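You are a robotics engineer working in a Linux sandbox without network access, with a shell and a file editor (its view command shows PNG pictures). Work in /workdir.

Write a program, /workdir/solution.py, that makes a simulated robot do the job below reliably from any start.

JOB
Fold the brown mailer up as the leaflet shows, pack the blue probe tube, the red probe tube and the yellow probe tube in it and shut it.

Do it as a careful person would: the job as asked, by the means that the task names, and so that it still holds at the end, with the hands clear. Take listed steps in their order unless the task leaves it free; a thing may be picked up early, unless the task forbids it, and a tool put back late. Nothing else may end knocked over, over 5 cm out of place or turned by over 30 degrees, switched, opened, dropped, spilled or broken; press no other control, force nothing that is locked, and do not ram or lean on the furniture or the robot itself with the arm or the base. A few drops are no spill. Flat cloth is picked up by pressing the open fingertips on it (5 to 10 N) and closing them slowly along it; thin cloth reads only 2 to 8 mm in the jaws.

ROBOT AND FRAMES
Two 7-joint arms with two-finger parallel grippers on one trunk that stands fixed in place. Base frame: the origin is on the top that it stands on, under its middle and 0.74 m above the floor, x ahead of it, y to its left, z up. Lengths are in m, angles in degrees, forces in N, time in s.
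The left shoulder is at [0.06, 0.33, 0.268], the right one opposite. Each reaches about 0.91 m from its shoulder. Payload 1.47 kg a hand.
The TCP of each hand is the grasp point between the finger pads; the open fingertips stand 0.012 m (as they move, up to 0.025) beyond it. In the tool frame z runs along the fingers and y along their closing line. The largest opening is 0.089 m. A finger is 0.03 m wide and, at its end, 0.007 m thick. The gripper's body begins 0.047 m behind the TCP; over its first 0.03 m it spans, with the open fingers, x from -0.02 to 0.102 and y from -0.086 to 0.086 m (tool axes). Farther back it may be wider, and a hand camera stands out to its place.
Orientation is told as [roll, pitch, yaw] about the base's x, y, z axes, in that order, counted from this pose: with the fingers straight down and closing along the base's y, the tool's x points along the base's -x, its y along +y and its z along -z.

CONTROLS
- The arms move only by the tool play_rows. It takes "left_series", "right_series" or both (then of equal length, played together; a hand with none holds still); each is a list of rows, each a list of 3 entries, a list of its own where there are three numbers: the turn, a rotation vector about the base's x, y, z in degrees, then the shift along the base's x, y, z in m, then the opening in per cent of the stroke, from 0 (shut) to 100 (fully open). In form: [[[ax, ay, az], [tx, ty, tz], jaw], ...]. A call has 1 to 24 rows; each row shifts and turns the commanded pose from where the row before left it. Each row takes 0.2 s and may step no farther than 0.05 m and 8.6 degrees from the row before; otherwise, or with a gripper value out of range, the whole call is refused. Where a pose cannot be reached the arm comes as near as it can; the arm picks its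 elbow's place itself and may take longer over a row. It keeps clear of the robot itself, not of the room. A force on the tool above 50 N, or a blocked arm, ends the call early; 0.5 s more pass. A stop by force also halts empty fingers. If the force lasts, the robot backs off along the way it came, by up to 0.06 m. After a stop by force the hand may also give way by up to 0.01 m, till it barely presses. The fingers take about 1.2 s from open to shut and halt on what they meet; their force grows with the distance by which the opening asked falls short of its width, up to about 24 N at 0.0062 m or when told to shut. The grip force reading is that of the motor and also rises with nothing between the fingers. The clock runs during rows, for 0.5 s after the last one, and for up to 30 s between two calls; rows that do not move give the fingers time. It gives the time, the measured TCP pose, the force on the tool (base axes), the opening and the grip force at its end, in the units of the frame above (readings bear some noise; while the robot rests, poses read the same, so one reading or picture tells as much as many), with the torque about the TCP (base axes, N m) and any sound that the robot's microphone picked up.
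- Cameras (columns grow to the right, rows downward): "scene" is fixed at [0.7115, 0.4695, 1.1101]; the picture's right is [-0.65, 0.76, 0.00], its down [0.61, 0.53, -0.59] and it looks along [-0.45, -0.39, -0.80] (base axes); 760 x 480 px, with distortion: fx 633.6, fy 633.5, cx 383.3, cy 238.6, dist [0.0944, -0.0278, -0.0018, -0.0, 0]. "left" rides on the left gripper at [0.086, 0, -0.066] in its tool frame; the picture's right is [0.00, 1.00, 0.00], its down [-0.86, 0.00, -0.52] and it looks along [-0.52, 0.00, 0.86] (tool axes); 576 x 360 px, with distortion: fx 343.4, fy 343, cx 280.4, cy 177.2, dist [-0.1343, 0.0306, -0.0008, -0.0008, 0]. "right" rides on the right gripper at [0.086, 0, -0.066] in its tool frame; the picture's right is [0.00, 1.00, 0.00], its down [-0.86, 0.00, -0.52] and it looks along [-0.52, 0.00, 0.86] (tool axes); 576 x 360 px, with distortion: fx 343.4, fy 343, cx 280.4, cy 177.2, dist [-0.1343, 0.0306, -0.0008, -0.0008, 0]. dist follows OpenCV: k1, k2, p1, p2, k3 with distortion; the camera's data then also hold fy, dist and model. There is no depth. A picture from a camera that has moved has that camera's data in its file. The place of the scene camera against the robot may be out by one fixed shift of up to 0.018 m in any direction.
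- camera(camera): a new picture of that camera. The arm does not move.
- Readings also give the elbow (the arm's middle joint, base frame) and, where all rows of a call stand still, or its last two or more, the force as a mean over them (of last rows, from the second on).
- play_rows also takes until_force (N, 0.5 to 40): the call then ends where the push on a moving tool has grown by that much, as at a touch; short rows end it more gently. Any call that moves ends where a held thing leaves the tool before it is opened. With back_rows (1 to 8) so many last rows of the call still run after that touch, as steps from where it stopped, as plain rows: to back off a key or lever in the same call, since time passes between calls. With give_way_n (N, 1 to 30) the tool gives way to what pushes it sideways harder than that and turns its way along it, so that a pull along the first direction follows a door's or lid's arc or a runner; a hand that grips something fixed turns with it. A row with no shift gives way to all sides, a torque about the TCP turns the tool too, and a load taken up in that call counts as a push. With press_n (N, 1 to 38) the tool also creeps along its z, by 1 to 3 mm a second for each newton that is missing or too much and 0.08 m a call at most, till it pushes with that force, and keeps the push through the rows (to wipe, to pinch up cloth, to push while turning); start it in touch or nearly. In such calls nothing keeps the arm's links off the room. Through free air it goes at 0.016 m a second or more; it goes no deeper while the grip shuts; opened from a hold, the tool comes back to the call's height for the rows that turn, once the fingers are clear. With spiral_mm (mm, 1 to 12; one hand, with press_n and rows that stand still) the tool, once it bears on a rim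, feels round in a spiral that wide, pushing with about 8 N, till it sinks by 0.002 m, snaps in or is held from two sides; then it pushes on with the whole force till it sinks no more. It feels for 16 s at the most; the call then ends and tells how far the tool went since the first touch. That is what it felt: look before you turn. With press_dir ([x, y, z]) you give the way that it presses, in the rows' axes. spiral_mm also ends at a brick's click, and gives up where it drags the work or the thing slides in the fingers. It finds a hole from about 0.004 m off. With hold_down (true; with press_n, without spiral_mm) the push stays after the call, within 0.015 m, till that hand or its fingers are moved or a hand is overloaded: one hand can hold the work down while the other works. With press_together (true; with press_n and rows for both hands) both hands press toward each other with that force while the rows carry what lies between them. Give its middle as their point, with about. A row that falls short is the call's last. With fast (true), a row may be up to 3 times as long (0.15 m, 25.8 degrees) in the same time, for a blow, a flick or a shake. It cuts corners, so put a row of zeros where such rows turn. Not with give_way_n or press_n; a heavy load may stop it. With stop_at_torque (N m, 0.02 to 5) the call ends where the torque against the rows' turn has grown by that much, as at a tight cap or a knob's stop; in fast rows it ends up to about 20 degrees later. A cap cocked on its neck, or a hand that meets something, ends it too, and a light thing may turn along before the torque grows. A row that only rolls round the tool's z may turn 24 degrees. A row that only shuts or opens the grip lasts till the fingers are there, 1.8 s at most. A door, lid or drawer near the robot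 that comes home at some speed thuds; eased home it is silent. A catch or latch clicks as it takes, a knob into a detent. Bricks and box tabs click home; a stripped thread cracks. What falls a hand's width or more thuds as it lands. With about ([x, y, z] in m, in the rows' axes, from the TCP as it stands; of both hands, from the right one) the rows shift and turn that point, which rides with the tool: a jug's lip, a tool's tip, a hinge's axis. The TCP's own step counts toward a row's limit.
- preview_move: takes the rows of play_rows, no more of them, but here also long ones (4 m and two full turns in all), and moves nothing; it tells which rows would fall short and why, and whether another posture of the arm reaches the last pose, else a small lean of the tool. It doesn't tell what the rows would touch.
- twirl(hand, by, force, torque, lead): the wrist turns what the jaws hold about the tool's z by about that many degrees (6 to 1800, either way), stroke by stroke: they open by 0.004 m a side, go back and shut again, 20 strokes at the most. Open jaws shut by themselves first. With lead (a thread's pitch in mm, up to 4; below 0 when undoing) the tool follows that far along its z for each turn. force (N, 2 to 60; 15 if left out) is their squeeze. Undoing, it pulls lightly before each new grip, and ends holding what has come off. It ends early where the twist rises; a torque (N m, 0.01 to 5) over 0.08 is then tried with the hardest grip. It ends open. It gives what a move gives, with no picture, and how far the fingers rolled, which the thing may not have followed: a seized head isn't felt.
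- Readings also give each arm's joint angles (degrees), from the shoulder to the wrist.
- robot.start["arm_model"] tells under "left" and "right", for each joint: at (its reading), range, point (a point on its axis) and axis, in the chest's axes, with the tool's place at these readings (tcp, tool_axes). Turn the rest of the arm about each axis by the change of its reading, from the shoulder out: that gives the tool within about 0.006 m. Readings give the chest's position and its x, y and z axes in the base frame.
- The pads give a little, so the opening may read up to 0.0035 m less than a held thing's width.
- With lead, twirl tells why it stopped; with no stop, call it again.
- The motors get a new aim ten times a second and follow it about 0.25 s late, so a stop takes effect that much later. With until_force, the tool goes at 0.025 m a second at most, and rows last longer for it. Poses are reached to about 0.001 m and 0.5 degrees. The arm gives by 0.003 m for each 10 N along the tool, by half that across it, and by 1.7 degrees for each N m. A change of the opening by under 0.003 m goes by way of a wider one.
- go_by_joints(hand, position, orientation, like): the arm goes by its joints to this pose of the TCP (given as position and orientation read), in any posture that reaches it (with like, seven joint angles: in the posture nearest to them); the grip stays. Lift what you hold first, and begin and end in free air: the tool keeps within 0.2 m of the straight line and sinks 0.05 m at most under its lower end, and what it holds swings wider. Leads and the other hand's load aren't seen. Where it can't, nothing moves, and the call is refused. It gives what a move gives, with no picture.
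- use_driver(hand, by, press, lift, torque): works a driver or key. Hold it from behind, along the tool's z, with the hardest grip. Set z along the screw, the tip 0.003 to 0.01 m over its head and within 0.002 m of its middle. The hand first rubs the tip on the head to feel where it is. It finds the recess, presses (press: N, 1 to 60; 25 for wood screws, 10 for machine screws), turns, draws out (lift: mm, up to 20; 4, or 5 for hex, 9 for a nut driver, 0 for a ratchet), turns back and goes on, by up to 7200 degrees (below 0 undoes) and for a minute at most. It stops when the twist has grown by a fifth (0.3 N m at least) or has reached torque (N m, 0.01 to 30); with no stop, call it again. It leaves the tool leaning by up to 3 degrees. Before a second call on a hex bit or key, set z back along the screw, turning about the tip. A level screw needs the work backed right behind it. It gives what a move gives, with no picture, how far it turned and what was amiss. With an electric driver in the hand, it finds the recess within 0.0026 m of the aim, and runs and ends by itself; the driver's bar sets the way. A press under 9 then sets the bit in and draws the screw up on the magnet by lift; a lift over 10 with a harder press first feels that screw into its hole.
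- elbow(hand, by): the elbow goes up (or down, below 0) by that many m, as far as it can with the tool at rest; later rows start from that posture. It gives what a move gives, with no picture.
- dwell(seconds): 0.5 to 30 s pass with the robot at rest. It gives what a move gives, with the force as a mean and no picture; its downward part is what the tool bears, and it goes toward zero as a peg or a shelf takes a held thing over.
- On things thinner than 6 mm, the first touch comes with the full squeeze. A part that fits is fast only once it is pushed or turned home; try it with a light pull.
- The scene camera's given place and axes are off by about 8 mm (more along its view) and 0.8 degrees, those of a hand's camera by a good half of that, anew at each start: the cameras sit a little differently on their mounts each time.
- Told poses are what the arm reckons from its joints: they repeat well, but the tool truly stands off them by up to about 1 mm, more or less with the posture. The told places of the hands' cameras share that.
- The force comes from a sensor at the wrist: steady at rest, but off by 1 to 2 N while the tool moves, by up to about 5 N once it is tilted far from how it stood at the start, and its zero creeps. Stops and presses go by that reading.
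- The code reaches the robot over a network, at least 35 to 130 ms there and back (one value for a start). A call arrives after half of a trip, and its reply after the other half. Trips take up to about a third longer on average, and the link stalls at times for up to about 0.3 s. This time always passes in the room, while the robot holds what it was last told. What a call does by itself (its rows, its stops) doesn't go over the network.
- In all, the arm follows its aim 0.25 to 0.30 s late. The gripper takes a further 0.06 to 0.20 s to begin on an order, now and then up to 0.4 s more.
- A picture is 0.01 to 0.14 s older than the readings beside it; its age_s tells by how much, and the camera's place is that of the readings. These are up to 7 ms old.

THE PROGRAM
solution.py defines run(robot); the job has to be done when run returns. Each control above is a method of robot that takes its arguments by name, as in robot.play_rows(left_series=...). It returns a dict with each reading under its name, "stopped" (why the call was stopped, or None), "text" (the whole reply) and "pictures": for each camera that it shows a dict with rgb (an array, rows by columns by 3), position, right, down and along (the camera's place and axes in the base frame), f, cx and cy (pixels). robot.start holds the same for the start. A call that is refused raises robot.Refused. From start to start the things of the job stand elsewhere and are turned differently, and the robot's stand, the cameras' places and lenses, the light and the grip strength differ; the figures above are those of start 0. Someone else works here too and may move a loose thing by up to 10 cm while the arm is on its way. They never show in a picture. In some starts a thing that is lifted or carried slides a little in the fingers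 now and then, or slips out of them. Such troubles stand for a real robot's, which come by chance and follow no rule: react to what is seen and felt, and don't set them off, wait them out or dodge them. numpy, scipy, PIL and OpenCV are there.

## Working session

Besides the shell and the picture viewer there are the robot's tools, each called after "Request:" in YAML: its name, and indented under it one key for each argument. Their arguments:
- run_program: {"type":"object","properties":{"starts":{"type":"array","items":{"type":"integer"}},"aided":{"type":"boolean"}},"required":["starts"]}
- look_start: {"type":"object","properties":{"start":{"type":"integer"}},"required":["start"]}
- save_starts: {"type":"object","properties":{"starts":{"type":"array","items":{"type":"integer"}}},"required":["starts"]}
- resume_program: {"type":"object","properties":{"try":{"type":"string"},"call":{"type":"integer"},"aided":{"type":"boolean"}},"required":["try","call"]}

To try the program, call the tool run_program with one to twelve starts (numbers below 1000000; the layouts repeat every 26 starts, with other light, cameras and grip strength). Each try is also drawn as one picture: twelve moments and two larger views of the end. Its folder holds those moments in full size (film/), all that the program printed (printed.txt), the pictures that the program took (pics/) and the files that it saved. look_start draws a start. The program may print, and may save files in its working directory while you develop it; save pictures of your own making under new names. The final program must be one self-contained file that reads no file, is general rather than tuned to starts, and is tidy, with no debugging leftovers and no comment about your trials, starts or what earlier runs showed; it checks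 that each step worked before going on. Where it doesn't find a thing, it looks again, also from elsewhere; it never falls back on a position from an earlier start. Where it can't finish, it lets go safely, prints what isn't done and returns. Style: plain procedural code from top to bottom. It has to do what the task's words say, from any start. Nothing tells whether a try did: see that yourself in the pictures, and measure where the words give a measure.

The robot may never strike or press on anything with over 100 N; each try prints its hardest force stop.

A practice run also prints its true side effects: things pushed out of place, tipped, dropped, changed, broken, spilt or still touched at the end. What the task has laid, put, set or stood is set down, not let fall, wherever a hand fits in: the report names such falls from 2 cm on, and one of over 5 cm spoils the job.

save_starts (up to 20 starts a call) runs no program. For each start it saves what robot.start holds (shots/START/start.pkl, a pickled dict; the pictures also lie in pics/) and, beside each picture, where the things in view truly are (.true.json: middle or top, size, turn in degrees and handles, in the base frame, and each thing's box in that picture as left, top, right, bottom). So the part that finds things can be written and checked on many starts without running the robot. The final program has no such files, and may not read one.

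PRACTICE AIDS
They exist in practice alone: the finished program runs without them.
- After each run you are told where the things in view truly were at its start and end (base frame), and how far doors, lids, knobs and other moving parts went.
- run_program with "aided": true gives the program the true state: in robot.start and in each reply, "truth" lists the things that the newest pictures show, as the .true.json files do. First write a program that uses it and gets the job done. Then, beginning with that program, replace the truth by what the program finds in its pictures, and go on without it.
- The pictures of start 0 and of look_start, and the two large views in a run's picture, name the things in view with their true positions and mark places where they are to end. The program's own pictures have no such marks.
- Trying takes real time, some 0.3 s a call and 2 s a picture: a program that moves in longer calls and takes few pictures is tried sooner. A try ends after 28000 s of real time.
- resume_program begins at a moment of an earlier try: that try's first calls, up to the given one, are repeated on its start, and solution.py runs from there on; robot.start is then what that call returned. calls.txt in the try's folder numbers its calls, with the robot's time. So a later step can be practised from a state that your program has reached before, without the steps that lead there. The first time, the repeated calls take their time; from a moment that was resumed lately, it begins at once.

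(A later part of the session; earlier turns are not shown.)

```bash
cd /workdir; ls; cat b.sh; wc -l src/*.py; cat src/a_motion.py
```

```text
__pycache__
b.sh
dev
last.sh
mk.sh
pics
runs
shots
solution.py
src
start0
v
#!/bin/bash
# b.sh [last step] [run dir] [resume step]: development build
cd /workdir; cat ${PARTS:-src/a_motion.py src/b_model.py src/d_steps.py src/z_truth.py} > solution.py
echo "LAST = ${1:-99}" >> solution.py
if [ -n "$2" ]; then python3 -c "
import pickle,glob
f=glob.glob('runs/$2/**/step$3.pkl',recursive=True)[0]; b=open(f,'rb').read()
open('solution.py','a').write('RESUME = %r\n'%b); print('resume at call',pickle.loads(b)['call'])"; else echo "RESUME = None" >> solution.py; fi
python3 -m py_compile solution.py
  211 src/a_motion.py
  117 src/b_model.py
  511 src/d_steps.py
  116 src/z_truth.py
  955 total
"""Fold the brown mailer up, pack the three probe tubes in it and shut it.

The right hand turns the mailer on the bench, holds it down and packs the tubes; the left hand
looks and folds. Lengths are in mm and angles in degrees. A hand's pose is (TCP, tool axes,
opening). The mailer's own axes are u (toward its front wall), v (along its length) and z (up).
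"""
import re

import cv2
import numpy as np
from scipy.spatial.transform import Rotation

UP = np.array([0.0, 0.0, 1.0])
FINGERS_DOWN = np.diag([-1.0, 1.0, -1.0])
STROKE = 88.8
CAMERA_IN_TOOL = np.array([86.0, 0.0, -66.0])
ARM_BASE = {"left": np.array([60.0, 330.0]), "right": np.array([60.0, -330.0])}
# Where each hand waits, and the elbow-up posture that it takes there.
REST = {"left": ((510, 220, 330), (14, -3, 0, 104, 0, 79, 14)),
        "right": ((420, -220, 250), (17, -19, 0, 132, 0, 66, 17))}
# The middle of the range of directions into which each wrist can turn its camera.
WRIST_MIDDLE = {"left": -30.0, "right": 70.0}

state = {}  # the robot, its last reply, and what has been seen of the bench, mailer and tubes


class Trouble(Exception):
    """A step did not go as planned."""


# ---------------------------------------------------------------- geometry

def cs(angle):
    return np.cos(np.radians(angle)), np.sin(np.radians(angle))


def wrap(angle, period=360.0):
    return (angle + period / 2) % period - period / 2


def unit(vector):
    return np.asarray(vector, float) / np.linalg.norm(vector)


def spin(axis, angle):
    return Rotation.from_rotvec(unit(axis) * angle, degrees=True).as_matrix()


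def lean(azimuth, tilt):
    """The direction that leans from upright by tilt toward azimuth."""
    (ca, sa), (ct, st) = cs(azimuth), cs(tilt)
    return np.array([ca * st, sa * st, ct])


def tool_axes(back, camera):
    """Tool axes with the wrist toward back and the hand's camera toward camera."""
    z = -unit(back)
    x = unit(camera - z * np.dot(camera, z))
    return np.stack([x, np.cross(z, x), z], 1)


def fingertips(point, axes, opening=0.0, x=0.0):
    """The pose that puts the fingers' ends (x along their width) at point."""
    beyond = np.sqrt(55.0 ** 2 - (opening / 2 - 9) ** 2) - 30
    return point - axes @ (x, 0, beyond), axes, opening


def moved(pose, shift=(0, 0, 0), back=0.0, opening=None):
    """A pose shifted, drawn back along its fingers, or with another opening."""
    return pose[0] + shift - pose[1][:, 2] * back, pose[1], pose[2] if opening is None else opening


def box_frame(place=None):
    x, y, yaw = state["place"] if place is None else place
    c, s = cs(yaw)
    return np.array([x, y, 0.0]), np.array([[s, c, 0], [-c, s, 0], [0, 0, 1.0]])


def at(u, v, z):
    origin, axes = box_frame()
    return origin + axes @ (u, v, z)


def along_box(u, v, z):
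    return box_frame()[1] @ (u, v, z)


def tool(back, camera):
    """tool_axes, for directions given in the mailer's axes."""
    return tool_axes(along_box(*back), along_box(*camera))


# ---------------------------------------------------------------- moving the arms

def pose_of(hand):
    reply = state["reply"]
    turn = Rotation.from_euler("xyz", reply[hand + "_orientation"], degrees=True).as_matrix()
    return np.array(reply[hand + "_position"]) * 1000, turn @ FINGERS_DOWN, state[hand + " opening"]


def opening_of(hand):
    return state["reply"][hand + "_opening"] * 1000


def call(control, **arguments):
    robot = state["robot"]
    try:
        reply = getattr(robot, control)(**arguments)
    except robot.Refused as refusal:
        raise Trouble(f"{control} was refused: {refusal}")
    state["reply"] = reply
    state["clicks"] += "click" in reply["text"]
    return reply


def in_steps(start, way, step, turn):
    """The poses of way, with as many between them as keep each row short."""
    poses = []
    for goal in way:
        twist = Rotation.from_matrix(goal[1] @ start[1].T).as_rotvec()
        count = max(np.linalg.norm(goal[0] - start[0]) / step, np.degrees(np.linalg.norm(twist)) / turn, 1)
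        for k in np.linspace(0, 1, int(np.ceil(count)) + 1)[1:]:
            poses.append((start[0] + k * (goal[0] - start[0]),
                          Rotation.from_rotvec(k * twist).as_matrix() @ start[1], goal[2]))
        start = goal
    return poses


def move(hand, way, step=30.0, turn=8.4, **options):
    """Lead a hand through the poses of way. Returns True if until_force ended it at a touch."""
    while way:
        start = pose_of(hand)
        poses = in_steps(start, way, step, turn)
        batch, way = poses[:24], poses[24:]
        rows = [[Rotation.from_matrix(b[1] @ a[1].T).as_rotvec(degrees=True).tolist(),
                 ((b[0] - a[0]) / 1000).tolist(), float(np.clip(100 * b[2] / STROKE, 0, 100))]
                for a, b in zip([start] + batch, batch)]
        reply = call("play_rows", **{hand + "_series": rows}, **options)
        text = reply["text"]
        stop = re.search(r"stopped in row (\d+)[^\n]*", text)
        row = min(int(stop.group(1)), len(batch)) if stop else len(batch)
        state[hand + " opening"] = batch[row - 1][2]
        if stop and "held thing left" in stop.group(0):
            way = batch[row - 1:] + way
        elif stop and "as much as was asked" in stop.group(0):
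            return True
        elif reply["stopped"] or "out of reach" in text:
            raise Trouble(f"the {hand} hand " + (stop.group(0) if stop else "could not reach its goal"))
    return False


def set_opening(hand, opening):
    move(hand, [moved(pose_of(hand), opening=opening)])


def wait(seconds):
    call("dwell", seconds=seconds)


def lift(hand, height):
    pose = pose_of(hand)
    if pose[0][2] < height - 1:
        move(hand, [moved(pose, UP * (height - pose[0][2]))])


def camera_azimuth(hand, axes):
    middle = WRIST_MIDDLE[hand]
    return middle + wrap(np.degrees(np.arctan2(axes[1, 0], axes[0, 0])) - middle)


def travel(hand, goal, height):
    """Go up to height, across with the wrist turning the way that it can, and down to goal."""
    start = pose_of(hand)
    a, b = (moved(p, UP * max(0, height - p[0][2]), opening=goal[2]) for p in (start, goal))
    first, last = camera_azimuth(hand, a[1]), camera_azimuth(hand, b[1])
    way = [moved(a, opening=start[2]), b]
    if abs(last - first) > 100:
        halfway = tool_axes(-a[1][:, 2] - b[1][:, 2], lean((first + last) / 2, 90))
        way.insert(1, ((a[0] + b[0]) / 2, halfway, goal[2]))
        move(hand, way, step=48)
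        raise_elbow(hand)
        way = []
    move(hand, way + [goal], step=48)


def raise_elbow(hand):
    call("elbow", hand=hand, by=0.3)


def go_to_rest(hand):
    """Bring a hand to where it waits; there the arm takes its usual posture again."""
    position, posture = REST[hand]
    goal = (np.array(position, float), tool_axes(UP, lean(0, 90)), state[hand + " opening"])
    if np.linalg.norm(pose_of(hand)[0] - goal[0]) < 3:
        return
    lift(hand, 220)
    call("go_by_joints", hand=hand, position=(goal[0] / 1000).tolist(), orientation=[0, 0, 180], like=list(posture))


def press(hand, force, rows=5, stay=False):
    """Push straight down with force; with stay, keep pushing until the hand is moved again."""
    still = [[[0, 0, 0], [0, 0, 0], 100 * state[hand + " opening"] / STROKE]] * rows
    call("play_rows", **{hand + "_series": still}, press_n=force, press_dir=[0, 0, -1], hold_down=stay)


def touch_down(hand, pose, slack=5.0):
    """Come down to pose from above until the fingers touch, and check the height of the touch."""
    touched = move(hand, [moved(pose, UP * -8)], step=5, until_force=3)
    if not touched or abs(pose_of(hand)[0][2] - pose[0][2]) > slack:
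        raise Trouble(f"the {hand} hand did not touch down at the expected height")
```

```bash
cd /workdir; cat src/b_model.py; cat src/z_truth.py
```

```text
# ---------------------------------------------------------------- the mailer's shape

def panel_table():
    """For each panel: the panel that it hangs on, its hinge (point, axis) and its flat outline."""
    notch = [(107.5 - 10 * np.cos(a), 10 * np.sin(a)) for a in np.linspace(-np.pi / 2, np.pi / 2, 7)]
    table = {
        "floor": (None, None, None, [(-49, -119), (49, -119), (49, 119), (-49, 119)]),
        "front": ("floor", (49, 0), (0, -1), [(49, -116), (107.5, -116), *notch, (107.5, 116), (49, 116)]),
        "back": ("floor", (-49, 0), (0, 1), [(-49, -116), (-108, -116), (-108, 116), (-49, 116)]),
        "lid": ("back", (-108, 0), (0, 1), [(-108, -108.5), (-203, -108.5), (-203, 108.5), (-108, 108.5)]),
        "tuck": ("lid", (-203, 0), (0, 1), [(-203, -104.5), (-236, -104.5), (-250, -98.5), (-256, -84.5),
                                            (-256, 84.5), (-250, 98.5), (-236, 104.5), (-203, 104.5)]),
    }
    ear = [(52, 116), (105, 116), (105, 138), (90, 161.5), (52, 161.5)]
    for side in (1, -1):
        for name, parent, hinge, outline in (
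                ("front ear", "front", 116, ear),
                ("back ear", "back", 116, [(-u, v) for u, v in ear]),
                ("outer wall", "floor", 119, [(-51, 119), (51, 119), (51, 178), (-51, 178)]),
                ("wall top", ("outer wall", side), 178, [(-47, 178), (47, 178), (47, 185), (-47, 185)]),
                ("inner wall", ("wall top", side), 185, [(-47, 185), (47, 185), (44, 243.5), (9, 243.5), (9, 246),
                                                         (-9, 246), (-9, 243.5), (-44, 243.5)]),
                ("wing", "lid", 108.5, [(-110, 108.5), (-114, 120), (-124, 134), (-138, 148), (-153, 159.5),
                                        (-180, 159.5), (-197, 108.5)])):
            table[name, side] = (parent, (0, side * hinge), (side, 0), [(u, side * v) for u, v in outline])
    return table


PANELS = panel_table()
CARD = 3.0
TUBE_LENGTH, TUBE_WIDTH = 204.0, 18.0


def panel_frames(folds):
    """Turn and shift that take each flat panel to its place in the mailer's axes."""
    frames = {"floor": (np.eye(3), np.zeros(3))}
    for name, (parent, point, axis, _) in PANELS.items():
        if parent:
            turn, shift = frames[parent]
            fold, hinge = spin((*axis, 0), folds[name]), np.array([*point, CARD / 2])
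            frames[name] = (turn @ fold, shift + turn @ (hinge - fold @ hinge))
    return frames


def rim_samples(outline, spacing):
    """Points along a flat outline, and the outward direction at each."""
    corners = np.array(outline, float)
    following = np.roll(corners, -1, 0)
    sense = np.sign(np.sum(corners[:, 0] * following[:, 1] - corners[:, 1] * following[:, 0]))
    points, outward = [], []
    for a, b in zip(corners, following):
        count = max(1, round(np.linalg.norm(b - a) / spacing))
        for k in (np.arange(count) + 0.5) / count:
            points.append([*(a + k * (b - a)), CARD / 2])
            outward.append(sense * unit([b[1] - a[1], a[0] - b[0], 0]))
    return np.array(points), np.array(outward)


def rim_points(folds, spacing=15.0):
    frames = panel_frames(folds)
    return np.concatenate([rim_samples(PANELS[name][3], spacing)[0] @ turn.T + shift
                           for name, (turn, shift) in frames.items()])


# ---------------------------------------------------------------- room to turn the mailer

def distance_to_tube(points, tube):
    axis = np.array(cs(tube[2]))
    offset = points[..., :2] - tube[:2]
    along = np.clip(offset @ axis, -TUBE_LENGTH / 2, TUBE_LENGTH / 2)
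    return np.linalg.norm(offset - along[..., None] * axis, axis=-1) - TUBE_WIDTH / 2


def clearance(points, places):
    """The least gap that the mailer leaves at these places to the tubes, the robot and the shelf."""
    world = np.concatenate([points @ axes.T + origin for origin, axes in map(box_frame, places)])
    low, high = world[world[:, 2] < TUBE_WIDTH + 6], world[world[:, 2] > 8]
    gaps = [distance_to_tube(low, tube).min() for tube in state["tubes"].values()]
    for centre, radius in ((ARM_BASE["left"], 86), ((0, 0), 52), ((50, 0), 32)):
        gaps.append(np.linalg.norm(high[:, :2] - centre, axis=1).min() - radius)
    gaps.append(state["bench left"] + 70 - world[:, 1].max())
    return min(gaps)


def best_spot(wish, gap_at, overhang=65):
    """The spot on the bench nearest to wish for which gap_at gives enough room."""
    edge = state["bench front"]
    spots = [(x, y) for x in np.arange(edge - overhang, edge - 156, -10.0) for y in np.arange(45, 300, 10.0)]
    spots.sort(key=lambda spot: np.hypot(*np.subtract(spot, wish)))
    best, best_cost = None, np.inf
    for spot in spots:
        cost = np.hypot(*np.subtract(spot, wish))
        if cost < best_cost:
            cost += 20 * max(0, 12 - gap_at(spot))
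        if cost < best_cost:
            best, best_cost = spot, cost
    return best


def plan_turn(goal):
    """Places that lead the mailer to goal: slide to where there is room, turn, slide on."""
    start, points = np.array(state["place"]), rim_points(state["folds"])

    def path(spot):
        corners = [start, (*spot, start[2]), (*spot, goal[2]), goal]
        places = []
        for a, b in zip(corners, corners[1:]):
            count = int(max(np.hypot(*np.subtract(b, a)[:2]) / 20, abs(b[2] - a[2]) / 7.5)) + 1
            places += list(np.linspace(a, b, count + 1)[1:])
        return places

    direct = list(np.linspace(start, goal, int(abs(goal[2] - start[2]) / 7.5) + 6)[1:])
    if clearance(points, direct) > 12:
        return direct
    return path(best_spot((start[:2] + goal[:2]) / 2, lambda spot: clearance(points, path(spot)), overhang=35))


# ======== development stand-ins: the measurements come from the truth ========
import json, pickle, os
def view_pose(target, azimuth, tilt, distance):
    axes = tool_axes(lean(azimuth, tilt), lean(azimuth, 90))
    return target + distance * lean(azimuth, tilt + 21) - axes @ CAMERA_IN_TOOL, axes, 60.0
NAMES = {'front wall': 'front', 'back wall': 'back', 'lid': 'lid', 'tuck flap': 'tuck'}
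for w, sd in (('right', 1), ('left', -1)):
    for n in ('front ear', 'back ear', 'outer wall', 'wall top', 'inner wall'): NAMES[f'{w} {n}'] = (n, sd)
    NAMES[f'{w} lid wing'] = ('wing', sd)
TRUE = {'folds': dict.fromkeys(PANELS, 0.0), 'tubes': {}}
def short(k): return k if isinstance(k, str) else ''.join(w[0] for w in k[0].split()) + '+-'[k[1] < 0]
def absorb(r):
    seen = []
    for t in r.get('truth', []):
        n = t['name'].replace('brown mailer', '').strip()
        if 'now' in t: TRUE['folds'][NAMES[n]] = t['now']; seen.append(NAMES[n])
        elif n == '': TRUE['place'] = np.array([t['centre'][0] * 1000, t['centre'][1] * 1000, t['yaw']]); TRUE['tilt'] = t.get('tilt')
        elif 'tube' in n: TRUE['tubes'][n.split()[0]] = np.array([t['centre'][0] * 1000, t['centre'][1] * 1000, wrap(t['yaw'], 180), t['centre'][2] * 1000])
    TRUE.setdefault('seen', set()).update(seen)
LOOKS = []
def picture(hand):
    r = state['robot'].camera(camera=hand); absorb(r); return r['pictures'][hand]
def keep(kind, pics, prior):
    import copy
    LOOKS.append(1)
    pickle.dump({'kind': kind, 'pics': pics, 'prior': prior, 'true': copy.deepcopy(TRUE)}, open(f'look{len(LOOKS):03d}.pkl', 'wb'))
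    TRUE['seen'] = set()
def plain():
    import copy
    return copy.deepcopy({k: v for k, v in state.items() if k not in ('robot', 'reply')})
def say(*a): print('%4.0f c%d' % (state['reply']['time_s'], NCALL[0]), *a)
NCALL = [0]
def upright(x, y, z, azimuth=0.0, opening=STROKE):
    return np.array([x, y, z], float), tool_axes(UP, lean(azimuth, 90)), opening
def measure(hand, kind):
    prior = plain(); pics = [(hand, picture(hand))]
    picture('scene')
    keep(kind, pics, prior)
    p = TRUE['place'].copy(); p[2] = state['place'][2] + wrap(p[2] - state['place'][2])
    d = [f'{short(k)}={v:.0f}' for k, v in TRUE['folds'].items() if abs(v - SHOWN.get(k, 0)) > 1.5]
    for k, v in TRUE['folds'].items():
        if abs(v - SHOWN.get(k, 0)) > 1.5: SHOWN[k] = v
    o, M = box_frame(p)
    inb = [f"{k[0]}({u:.0f},{v:.0f},{wrap(t[2]-p[2],180):.0f})" for k, t in TRUE['tubes'].items() for u, v, _ in [(np.r_[t[:2], 0] - o) @ M] if abs(u) < 60 and abs(v) < 100]
    say(*np.round(p).astype(int), 'off', *np.round(p - state['place']).astype(int), *d, *inb, f"TILT {TRUE['tilt']}" if TRUE['tilt'] else '')
    state['place'] = p; state['folds'].update(TRUE['folds'])
def look_at_mailer():
    x, y, _ = state['place']
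    travel('left', upright(x + 175, y - 15, 240), 0 if pose_of('left')[0][0] > x + 140 else 150)
    measure('left', 'mailer')
def look_along_lid():
    travel('left', (at(10, 105, 290), tool(lean(0, 15), (0, 1, 0)), 62.0), 270)
    measure('left', 'lid')
def look_into_mailer():
    lift('right', 200)
    move('right', [(at(30, 55, 235), tool(UP, (0, 1, 0)), 66.0)], step=48)
    measure('right', 'inside')
SHOWN = {}
def look_at_tube(colour, pose):
    prior = plain()
    travel('right', pose, 125)
    keep('tube ' + colour, [('right', picture('right'))], prior)
    state['tubes'][colour] = TRUE['tubes'][colour][:3].copy(); say(colour, *state['tubes'][colour])
def survey():
    go_to_rest('right'); pics = [('right', picture('right'))]
    for hand, views in (('left', ((270, 30, 250, -90), (420, 110, 220, 0), (440, 240, 260, 0))), ('right', ((400, 10, 250, 0), (290, 50, 210, -90), (240, -20, 280, -90)))):
        for view in views:
            move(hand, [upright(*view)], step=48); pics.append((hand, picture(hand)))
        if hand == 'left': go_to_rest(hand)
    go_to_rest('right')
    picture('scene'); state['place'] = TRUE['place'].copy()
    def ground(c):
        a = cv2.GaussianBlur(c['rgb'], (0, 0), 1).astype(float)
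        v, u = np.nonzero((a[..., 1] > 1.15 * a[..., 0]) & (a[..., 1] > 50) & (a[..., 1] > a[..., 2]))
        n = cv2.undistortPoints(np.c_[u, v].astype(float)[:, None], np.array([[c['f'], 0, c['cx']], [0, c['fy'], c['cy']], [0, 0, 1]]), np.array(c['dist'], float))[:, 0]
        d = n[:, :1] * c['right'] + n[:, 1:] * c['down'] + c['along']
        return (c['position'] - d * (c['position'][2] / d[:, 2:])) * 1000
    state['bench front'] = round(np.percentile(ground(pics[1][1])[:, 0], 99.7) / 50) * 50 - 2
    state['bench left'] = np.percentile(ground(pics[3][1])[:, 1], 99.7)
    state['tubes'] = {k: v[:3].copy() for k, v in TRUE['tubes'].items()}
    keep('survey', pics, plain()); say(state['place'], 'bench', state['bench front'], round(state['bench left']))
_lay = lay_tube_in
def lay_tube_in():
    keep('held', [('right', picture('right'))], plain()); _lay()
_call = call
def call(control, **a):
    r = _call(control, **a)
    if 'leant' in r['text']: say('LEANT', [l for l in r['text'].split('\n') if 'leant' in l])
    if 'heard' in r['text']: say([l for l in r['text'].split('\n') if 'heard' in l][0])
    return r
class Counting:
    def __init__(s, robot): s.r = robot; s.Refused = robot.Refused
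    def __getattr__(s, n):
        def f(**k):
            NCALL[0] += 1; return getattr(s.r, n)(**k)
        return f
def run_steps(steps):
    import traceback
    state['robot'] = Counting(state['robot'])
    first = 0
    if RESUME:
        d = pickle.loads(RESUME); first = d['step']; state.update(d['state']); TRUE.update(d['true']); NCALL[0] = d['call']; SHOWN.update(TRUE['folds'])
    for k, (name, step) in list(enumerate(steps))[first:LAST]:
        pickle.dump({'step': k, 'state': plain(), 'true': TRUE, 'call': NCALL[0]}, open(f'step{k}.pkl', 'wb'))
        say('==', k, name)
        for attempt in range(2):
            try:
                if attempt: look_at_mailer()
                step(); break
            except Trouble as t:
                say('TROUBLE', t, *[f'{f.name}' for f in traceback.extract_tb(t.__traceback__)[1:]])
                r = state['reply']; print(*[l[:160].replace('left', 'L').replace('right', 'R') for l in r['text'].split('\n') if l.split(':')[0].split('_')[-1] in ('position', 'joint angles') or 'contact' in l or 'reach' in l], sep='; ')
                picture('scene'); picture('left'); picture('right'); let_go()
        else: return
    say('done')
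```

```bash
cd /workdir; cat src/d_steps.py
```

```text
# ---------------------------------------------------------------- holding and turning the mailer

def hold_down(spot, axes, opening=0.0, force=22.0, x=0.0):
    """Press the mailer on the bench with the right fingertips at spot, and see where it then lies."""
    pose = fingertips(at(*spot), axes, opening, x)
    walls_up = state["folds"]["front"] > 20
    travel("right", moved(pose, UP * max(12, 68 * walls_up - spot[2])), 110 if walls_up else 60)
    touch_down("right", pose)
    press("right", force, stay=True)
    planned = at(*spot)
    look_at_mailer()
    if np.linalg.norm(at(*spot) - planned) > 14:
        raise Trouble("the mailer moved before it was held")


def pinch_front_wall(v):
    """Take the upright front wall between the right fingers."""
    go_to_rest("left")
    u = 49 + 36 / np.tan(np.radians(state["folds"]["front"]))
    pose = (at((49 + u) / 2, v, 46), tool(UP, (0, 1, 0)), 36.0)
    travel("right", moved(pose, UP * 42), 105)
    if move("right", [pose], step=5, until_force=4):
        raise Trouble("the right hand met something above the front wall")
    set_opening("right", 0)
    if not 1.5 < opening_of("right") < 6:
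        raise Trouble("the front wall is not between the right fingers")


def carry(places, **options):
    """Slide the mailer through places with the right hand, which keeps its place on it."""
    position, axes, opening = pose_of("right")
    origin, frame = box_frame()
    position, axes = frame.T @ (position - origin), frame.T @ axes
    way = [(origin + frame @ position, frame @ axes, opening) for origin, frame in map(box_frame, places)]
    for first in range(0, len(way), 14):
        move("right", way[first:first + 14], step=22, **options)
        if not options and first + 17 < len(way):
            raise_elbow("right")
    state["place"] = np.array(places[-1], float)


def turn_mailer(wish, yaw, v=0.0, also=None):
    """Bring the mailer to yaw, as near to wish as there is room; also names folds to leave room for."""
    points = rim_points(state["folds"])
    if also:
        points = np.concatenate([points, rim_points({**state["folds"], **also})])
    goal = np.array([*best_spot(wish, lambda spot: clearance(points, [(*spot, yaw)])), yaw])
    error = state["place"] - goal
    if np.hypot(*error[:2]) > 20 or abs(error[2]) > 8:
        pinch_front_wall(v)
        carry(plan_turn(goal))
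        pose = moved(pose_of("right"), opening=36)
        move("right", [pose] * 3 + [moved(pose, UP * 65)])


# ---------------------------------------------------------------- front and back wall

def wall_pose(wall, reach, v, axes, angle, steep):
    """The closed left fingers behind the front (1) or back (-1) wall, reach from its hinge."""
    (c, s), (ce, se) = cs(angle), cs(max(angle, steep))
    point = at(wall * (49 + reach * c + 1.5 * s - 11 * ce), v, 1.5 + reach * s - 1.5 * c - 11 * se)
    return fingertips(point, axes, x=-16)


def crease_wall(name, pose_at, leave_at, peak, rows):
    """Push a wall over from below, again and farther until it stays nearly upright."""
    for _ in range(3):
        angle = state["folds"][name]
        if angle > 76:
            return
        first = pose_at(max(-4, angle - 30))
        out = moved(first, unit(-first[1][:, 2] * (1, 1, 0)) * 30)
        travel("left", moved(out, UP * 50), 0)
        move("left", [out, first] + [pose_at(a) for a in np.linspace(max(0, angle - 25), peak, rows)])
        wait(4 if name == "front" else 7)
        move("left", leave_at(peak))
        state["folds"][name] = max(angle, 0.54 * peak)
        look_at_mailer()
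        peak = min(peak + 8, 168)
    if state["folds"][name] < 70:
        raise Trouble(f"the {name} wall does not stay up")


def fold_front_wall():
    if state["folds"]["front"] > 76:
        return
    # The hands work on the mailer's right part where it lies far to the left, to keep the arms apart.
    v = np.clip(125 - state["place"][1], -135, 30)

    def finger_gap():
        return min(at(96, v + 35 + half, 0)[0] for half in (-18, 18)) - state["bench front"]

    go_to_rest("left")
    for _ in range(6):
        if finger_gap() > 8:
            break
        # The pressing fingers take the blank along until its front wall overhangs the bench.
        pose = fingertips(at(-10, max(v, -70), 3), tool(UP, (-1, 0, 0)), STROKE)
        travel("right", moved(pose, UP * 15), 70)
        touch_down("right", pose)
        press("right", 8, rows=3)
        carry([state["place"] + (min(1.5 * (15 - finger_gap()), 130), 0, 0)], press_n=8, press_dir=[0, 0, -1])
        lift("right", 35)
        look_at_mailer()
    else:
        raise Trouble("the blank cannot be drawn to the bench's edge")
    hold_down((-30, v, 3), tool(UP, (-1, 0, 0)), STROKE)

    def pose_at(angle):
        return wall_pose(1, 58.5, v + 35, tool(lean(0, 42), (1, 0, 0)), angle, 48)

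    def leave_at(peak):
        return [pose_at(a) for a in np.linspace(peak - 10, 60, 6)] + [moved(pose_at(60), UP * 30, back=60)]

    crease_wall("front", pose_at, leave_at, 156, 20)


def fold_back_wall():
    """The lid and its tuck flap overhang the bench and serve as the lever."""
    if state["folds"]["back"] > 76:
        return
    turn_mailer((265, 150), -90, also={"back": 143})
    hold_down((20, 174, 3), tool(lean(90, 25), (0, 1, 0)), 31, x=16)

    def pose_at(angle, reach=None):
        reach = reach or (np.interp(angle, [95, 125], [207, 58]) if state["folds"]["back"] < 30 else 58)
        return wall_pose(-1, reach, 20, tool(lean(180, 38), (-1, 0, 0)), angle, 52)

    def leave_at(peak):
        way = [pose_at(a, 58) for a in np.linspace(peak - 12, 100, 4)]
        return way + [(at(-200, 20, 100), *way[-1][1:]), (at(-230, 20, 240), *way[-1][1:])]

    crease_wall("back", pose_at, leave_at, 152, 30)


# ---------------------------------------------------------------- ears, side walls and wings

FINGER_CORNERS = np.array([(x, y * half, -z) for x in (-16, 16) for y in (-1, 1) for half, z in ((7, 0), (13, 10), (13, 24))])


def side_tool(side, azimuth, tilt):
    """The left hand leaning out over one end of the mailer, its camera toward the front."""
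    return tool(lean(side * azimuth, tilt), lean(side * (azimuth - 90), 90))


def flap_pose(name, u, reach, angle, axes):
    """The closed left fingers on the outer face of an ear or wing; u is a place on its flat hinge."""
    parent, (_, hinge_v), (side, _), _ = PANELS[name]
    turn, shift = panel_frames(state["folds"])[parent]
    flat, inward = along_box(0, side, 0), along_box(*turn[:, 2])
    c, s = cs(angle)
    outer = flat * s - inward * c
    stand_off = CARD / 2 - (FINGER_CORNERS @ axes.T @ outer).min()
    hinge = at(*(turn @ (u, hinge_v, CARD / 2) + shift))
    return fingertips(hinge + (flat * c + inward * s) * reach + outer * stand_off, axes)


def ear_pose(name, angle):
    wall = 1 if name[0] == "front ear" else -1
    azimuth = 90 + wall * np.interp(angle, [0, 90, 160], [-5, 0, 12 if wall > 0 else 25])
    axes = side_tool(name[1], azimuth, np.interp(angle, [0, 90, 160], [58, 50, 40]))
    u = wall * np.interp(angle, [60, 100, 160], [73, 71, 60])
    return flap_pose(name, u, np.interp(angle, [0, 90], [30, 36]), angle, axes)


def wing_pose(name, angle):
    axes = side_tool(name[1], np.interp(angle, [0, 90, 160], [95, 85, 55]), np.interp(angle, [90, 160], [50, 45]))
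    return flap_pose(name, -165, 40, angle, axes)


def crease_flap(name, pose_at, peak):
    """Sweep an ear or wing round to peak and keep it there for a while."""
    start = max(-17, state["folds"][name] - 25)
    first = pose_at(name, start)
    outside = moved(first, back=55)
    move("left", [moved(outside, UP * 45), outside, first] + [pose_at(name, a) for a in np.linspace(start + 5, peak, 14)])
    wait(3)
    move("left", [pose_at(name, a) for a in np.linspace(peak, 80, 5)] + [moved(pose_at(name, 80), UP * 30, back=50)])
    state["folds"][name] = max(state["folds"][name], 88)


def beside(side):
    """Bring the left hand from above to one end of the mailer."""
    travel("left", fingertips(at(0, side * 230, 130), side_tool(side, 90, 45)), 0)


def push_wall_upright(side, wall):
    axes = side_tool(side, 90 - wall * 32, 55)

    def pose_at(angle):
        c, s = cs(angle)
        outer = along_box(wall * s, 0, -c)
        corners = FINGER_CORNERS[FINGER_CORNERS[:, 2] == 0] @ axes.T
        point = at(wall * (49 + 38 * c), side * 100, 1.5 + 38 * s) + 1.5 * outer
        return fingertips(point - corners[np.argmin(corners @ outer)], axes)

    outside = moved(pose_at(50), along_box(0, side * 70, 20))
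    move("left", [outside, pose_at(50), pose_at(75), pose_at(94)], step=15)
    wait(1.5)
    move("left", [pose_at(50), outside])
    name = "front" if wall > 0 else "back"
    state["folds"][name] = max(state["folds"][name], 83)


def hold_floor(side, v=52):
    """Hold the floor, v from its middle toward the far end from side."""
    back = lean(0, 10) if side > 0 else lean(90, 8)
    hold_down((12, -side * v, 3), tool(back, (1, 0, 0)), force=20)


def fold_ears(side):
    ears = [("back ear", side), ("front ear", side)]
    peak = 148 if state["locked"] else 158
    for _ in range(4):
        short = [name for name in ears if state["folds"][name] < 78]
        leaning = [wall for wall, name in ((1, "front"), (-1, "back")) if state["folds"][name] < 79]
        if not short and not leaning:
            return
        beside(side)
        for name in short:
            crease_flap(name, ear_pose, peak)
        if not short:
            for wall in leaning:
                push_wall_upright(side, wall)
        look_at_mailer()
        peak = min(peak + 8, 172)
    if min(state["folds"][name] for name in ears + ["front", "back"]) < 70:
        raise Trouble("the ears do not stay folded in")


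def roll_pose(side, v, z, tilt, opening):
    """The left hand across the side wall, the end of its inner finger's pad at (v, z)."""
    axes = tool(spin((0, 1, 0), 2) @ lean(side * 90, tilt), (1, 0, 0))
    outward = axes[:, 1] * np.sign(axes[:, 1] @ along_box(0, side, 0))
    return fingertips(at(12, side * v, z) + outward * opening / 2, axes, opening)


def roll_side(side):
    """Raise the outer wall from below, roll the inner wall over the ears and close the fingers on both."""
    way = [(230, 60, 30, 45), (265, 20, 30, 45), (262, -30, 35, 45)]
    for angle in np.linspace(-16, 80, 11):
        (c, s), reach = cs(angle), np.interp(angle, [-16, 20, 80], [120, 114, 98])
        way.append((119 + reach * c, 1.5 + reach * s, np.interp(angle, [30, 80], [47, 32]), 45))
    for angle in np.linspace(90, 180, 7):
        c, s = cs(angle)
        way.append((119 + 36 * c + 7 * s, 62 + 36 * s, np.interp(angle, [90, 150, 180], [30, 12, 8]), 45))
    way += [(86, 48, 4, 40), (90, 36, 2, 33), (95, 27, 0, 26), (100, 23, 0, 21), (104, 23, 0, 16), (108, 25, 0, 12)]
    way = [roll_pose(side, *step) for step in way]
    travel("left", moved(way[0], UP * 50), 0)
    move("left", way[:4])
    move("left", way[4:], step=10)
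    move("left", [moved(roll_pose(side, 110.5, 26, 0, 10), opening=0)])
    thickness = opening_of("left")
    set_opening("left", 27)
    lift("left", 115)
    for part in ("outer wall", "wall top", "inner wall"):
        state["folds"][part, side] = 90
    if not 7 < thickness < 13:
        raise Trouble(f"the side wall is {thickness:.0f} mm thick between the fingers")


def lock_side(side, force):
    """Press on the wall's top, which drives the inner wall's tab into its slot."""
    pose = fingertips(at(8, side * 113, 64), tool(lean(0, 10), (1, 0, 0)))
    move("left", [moved(pose, UP * 28)] * 4 + [moved(pose, UP * 9)])
    move("left", [moved(pose, UP * -7)], step=4, until_force=2)
    press("left", force, rows=8)
    move("left", [moved(pose, UP * 28), moved(pose, along_box(0, side * 70, 70))])


def fold_side(side):
    if side in state["locked"]:
        return
    turn_mailer(*(((255, 150), 0) if side > 0 else ((235, 125), 205)))
    hold_floor(side)
    fold_ears(side)
    clicks = state["clicks"]
    roll_side(side)
    for force in (14, 20, 28):
        lock_side(side, force)
        if state["clicks"] > clicks:
            break
    else:
        raise Trouble("the side wall's tab did not click into its slot")
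    state["locked"].append(side)
    state["folds"].update({("front ear", side): 90, ("back ear", side): 90})
    look_at_mailer()


def fold_wing(side):
    name, peak = ("wing", side), 172
    if side > 0:
        turn_mailer((250, 140), 0, v=-30)
        hold_floor(side, 35)
    for _ in range(3):
        if state["folds"][name] > 84:
            break
        beside(side)
        crease_flap(name, wing_pose, peak)
        look_at_mailer()
        peak = min(peak + 8, 186)
    if not 76 < state["folds"][name] < 108:
        raise Trouble("a wing of the lid does not stay folded in")


# ---------------------------------------------------------------- packing

def grip_pose(tube, along=0.0, tilt=0.0, opening=32.0):
    """The right fingers on either side of a tube's upper half, along from its middle."""
    axis = lean(tube[2], 90)
    point = np.array([*tube[:2], 10]) + axis * along
    return moved(fingertips(point, tool_axes(lean(tube[2], tilt), axis), TUBE_WIDTH), opening=opening)


def grip_tube(pose):
    travel("right", moved(pose, UP * 18), 0)
    if move("right", [pose], step=5, until_force=4):
        raise Trouble("the right hand came down on something beside the tube")
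    set_opening("right", 12)
    if not TUBE_WIDTH - 3.5 < opening_of("right") < TUBE_WIDTH + 2.5:
        raise Trouble("no tube is between the right fingers")


def in_easy_reach(tube):
    return (np.linalg.norm(tube[:2] - ARM_BASE["right"]) > 205 and np.linalg.norm(tube[:2]) > 145
            and tube[0] > 90 and tube[1] < state["place"][1] - 130)


def draw_tube_out(colour):
    """Draw a tube by its front end to a free spot where it can be taken by its middle."""
    tube = state["tubes"][colour]
    others = [t for name, t in state["tubes"].items() if name != colour]
    x = min(210, state["bench front"] - 112)

    def room(y):
        points = np.linspace((x - 102, y), (x + 102, y), 12)
        return min([distance_to_tube(points, other).min() for other in others] + [40]) - 0.05 * abs(y + 70)

    goal = np.array([x, max(np.arange(-120, -10, 10.0), key=room), 0])
    grip_tube(grip_pose(tube, 80, 18))
    held = grip_pose(goal, 80, 18, opening=12)
    move("right", [moved(pose_of("right"), UP * 2), moved(held, UP * 2), held], step=12)
    set_opening("right", 34)
    lift("right", 80)
    state["tubes"][colour] = goal


def lay_tube_in():
    axes = tool(UP, (0, 1, 0))

    def above(u, z):
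        return moved(fingertips(at(u, 0, z), axes, TUBE_WIDTH), opening=12)

    lift("right", 60)
    move("right", [above(110, 85), above(60, 88), above(15, 85)], step=20)
    if opening_of("right") < TUBE_WIDTH - 3.5:
        raise Trouble("the tube slipped out of the right hand")
    if move("right", [above(15, 22)], step=5, until_force=3):
        raise Trouble("the tube met something on its way into the mailer")
    move("right", [above(15, 11)], step=4, until_force=1.5)
    set_opening("right", 23)
    lift("right", 110)


def shove_tubes_back():
    """With one finger inside the front wall and one outside, push the tubes toward the back wall."""
    axes, opening = tool(UP, (0, 1, 0)), 66.0

    def finger_at(u, z):
        return fingertips(at(u + 7 + opening / 2, 0, z), axes, opening)

    move("right", [finger_at(16, 85), finger_at(31, 78)])
    if move("right", [finger_at(31, 13)], step=5, until_force=4):
        raise Trouble("the right hand met something in the mailer")
    move("right", [finger_at(-2, 13), finger_at(10, 13), finger_at(20, 90)], step=10)


def pack_tubes():
    while state["tubes"]:
        turn_mailer((250, 140), 0)
        go_to_rest("left")
        colour = max(state["tubes"], key=lambda name: state["tubes"][name][1])
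        if not in_easy_reach(state["tubes"][colour]):
            look_at_tube(colour, moved(grip_pose(state["tubes"][colour], 80, 18, 60), UP * 100))
            draw_tube_out(colour)
        look_at_tube(colour, moved(grip_pose(state["tubes"][colour], 45, 0, 60), UP * 105))
        grip_tube(grip_pose(state["tubes"][colour]))
        lay_tube_in()
        del state["tubes"][colour]
        look_into_mailer()
        if state["tubes"]:
            shove_tubes_back()
            look_into_mailer()


# ---------------------------------------------------------------- shutting

def slope(angle):
    """A direction (u, z) that leans from upright toward the front by angle."""
    return np.array(cs(angle)[::-1])


def lid_point(back, lid, s, tuck=0.0, r=0.0):
    """A point (u, z) on the outer face: s along the lid, then r along its tuck flap.

    back is the back wall's fold, lid the lid's lean from upright and tuck the flap's fold.
    """
    return ((-49, 1.5) + 59 * slope(back - 90) + s * slope(lid) + r * slope(lid + tuck)
            + 1.5 * slope(lid + tuck - 90))


def lid_pose(middle, v, tilt, opening):
    return fingertips(at(middle[0], v, middle[1]), tool(lean(0, tilt), (0, 1, 0)), opening)


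def finger_on(point, finger, tilt, opening):
    """The front (1) or rear (-1) left finger with its pad's end at point."""
    return lid_pose(point - finger * opening / 2 * slope(tilt + 90), -20, tilt, opening)


def corner_grip(lid, tuck, s=70, r=27):
    """The left fingers across the fold of lid and tuck flap, which keeps the flap bent in."""
    a, b = lid_point(91, lid, s), lid_point(91, lid, 95, tuck, r)
    return lid_pose((a + b) / 2, -20, np.degrees(np.arctan2(a[1] - b[1], b[0] - a[0])), np.linalg.norm(b - a))


def crease_tuck():
    """Crease the tuck flap lightly: its spring against the front wall is what keeps the lid shut."""
    hinge = (-49, 1.5) + 154 * slope(-5)

    def astride(tilt, opening, r=20):
        return lid_pose(hinge + r * slope(tilt), 30, tilt, opening)

    turn, shift = panel_frames(state["folds"])["lid"]
    offset = (turn @ (-203, 0, 1.5) + shift)[0] - hinge[0] - 3
    first = moved(astride(30, 62), along_box(offset, 0, 0))
    travel("left", moved(first, UP * 45), 250)
    if move("left", [first], step=5, until_force=5):
        raise Trouble("the left hand came down on the tuck flap")
    move("left", [astride(30, 6)])
    move("left", [astride(tilt, 6) for tilt in np.linspace(35, 100, 12)])
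    wait(4)
    move("left", [astride(tilt, 6) for tilt in np.linspace(95, 65, 5)] + [astride(65, 20), astride(65, 20, 75)])
    state["folds"]["tuck"] = 52


def swing_lid_shut():
    def on_flap(lid, tuck, tilt=14, opening=65, r=32):
        return finger_on(lid_point(86, lid, 95, tuck, r), 1, tilt, opening)

    def on_lid(lid, s, tilt, opening):
        return finger_on(lid_point(91, lid, s), -1, tilt, opening)

    first = on_flap(2, min(40, state["folds"]["tuck"] - 12))
    travel("left", moved(first, UP * 30), 250)
    move("left", [first])
    move("left", [on_flap(5, 62), on_flap(9, 80), on_flap(15, 105), on_flap(15, 116, 5, 55, 29), corner_grip(20, 118)], step=10)
    for grip in ((34, 118), (48, 121), (60, 124), (68, 124, 62, 24), (73, 121, 58, 21)):
        move("left", [corner_grip(*grip)], step=6)
    move("left", [on_lid(74, 58, 20, 38), on_lid(75, 58, 5, 45), on_lid(77, 60, -5, 60)], step=10)
    move("left", [on_lid(84, 68, -5, 60), on_lid(91, 68, -5, 60)], step=4, until_force=20)
    press("left", 14, rows=8)
    wait(5)
    move("left", [moved(pose_of("left"), UP * 12)], step=3)
    state["folds"].update({"lid": 90, "tuck": 90, "back": 90})


def shut_lid():
    turn_mailer((min(285, state["bench front"] - 65), 40), 90, v=-30)
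    hold_down((5, -120.5, 62), tool(lean(-90, 15), (0, -1, 0)), 62, force=26, x=-11)
    look_along_lid()
    if state["folds"]["tuck"] < 30:
        crease_tuck()
        look_along_lid()
    swing_lid_shut()
    lift("left", 200)
    look_along_lid()
    go_to_rest("right")
    look_at_mailer()
    if state["folds"]["lid"] + state["folds"]["back"] < 174:
        raise Trouble("the lid does not stay shut")


# ---------------------------------------------------------------- the job

def let_go():
    """Open both hands, draw them back from the work and take them to where they wait."""
    for hand in ("left", "right"):
        pose = moved(pose_of(hand), opening=min(opening_of(hand) + 14, STROKE))
        try:
            move(hand, [pose] * 3 + [moved(pose, back=50)], step=15)
            go_to_rest(hand)
        except Trouble as trouble:
            print("While letting go:", trouble)


def run(robot):
    state.clear()
    state.update({"robot": robot, "reply": robot.start, "clicks": 0, "locked": [], "tubes": {},
                  "folds": dict.fromkeys(PANELS, 0.0), "left opening": STROKE, "right opening": STROKE})
    steps = [("finding the mailer and the tubes", survey),
             ("folding the front wall", fold_front_wall),
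             ("folding the back wall", fold_back_wall),
             ("folding the first side", lambda: fold_side(1)),
             ("folding the second side", lambda: fold_side(-1)),
             ("folding the first wing", lambda: fold_wing(-1)),
             ("folding the second wing", lambda: fold_wing(1)),
             ("packing the tubes", pack_tubes),
             ("shutting the lid", shut_lid)]
    run_steps(steps)
```

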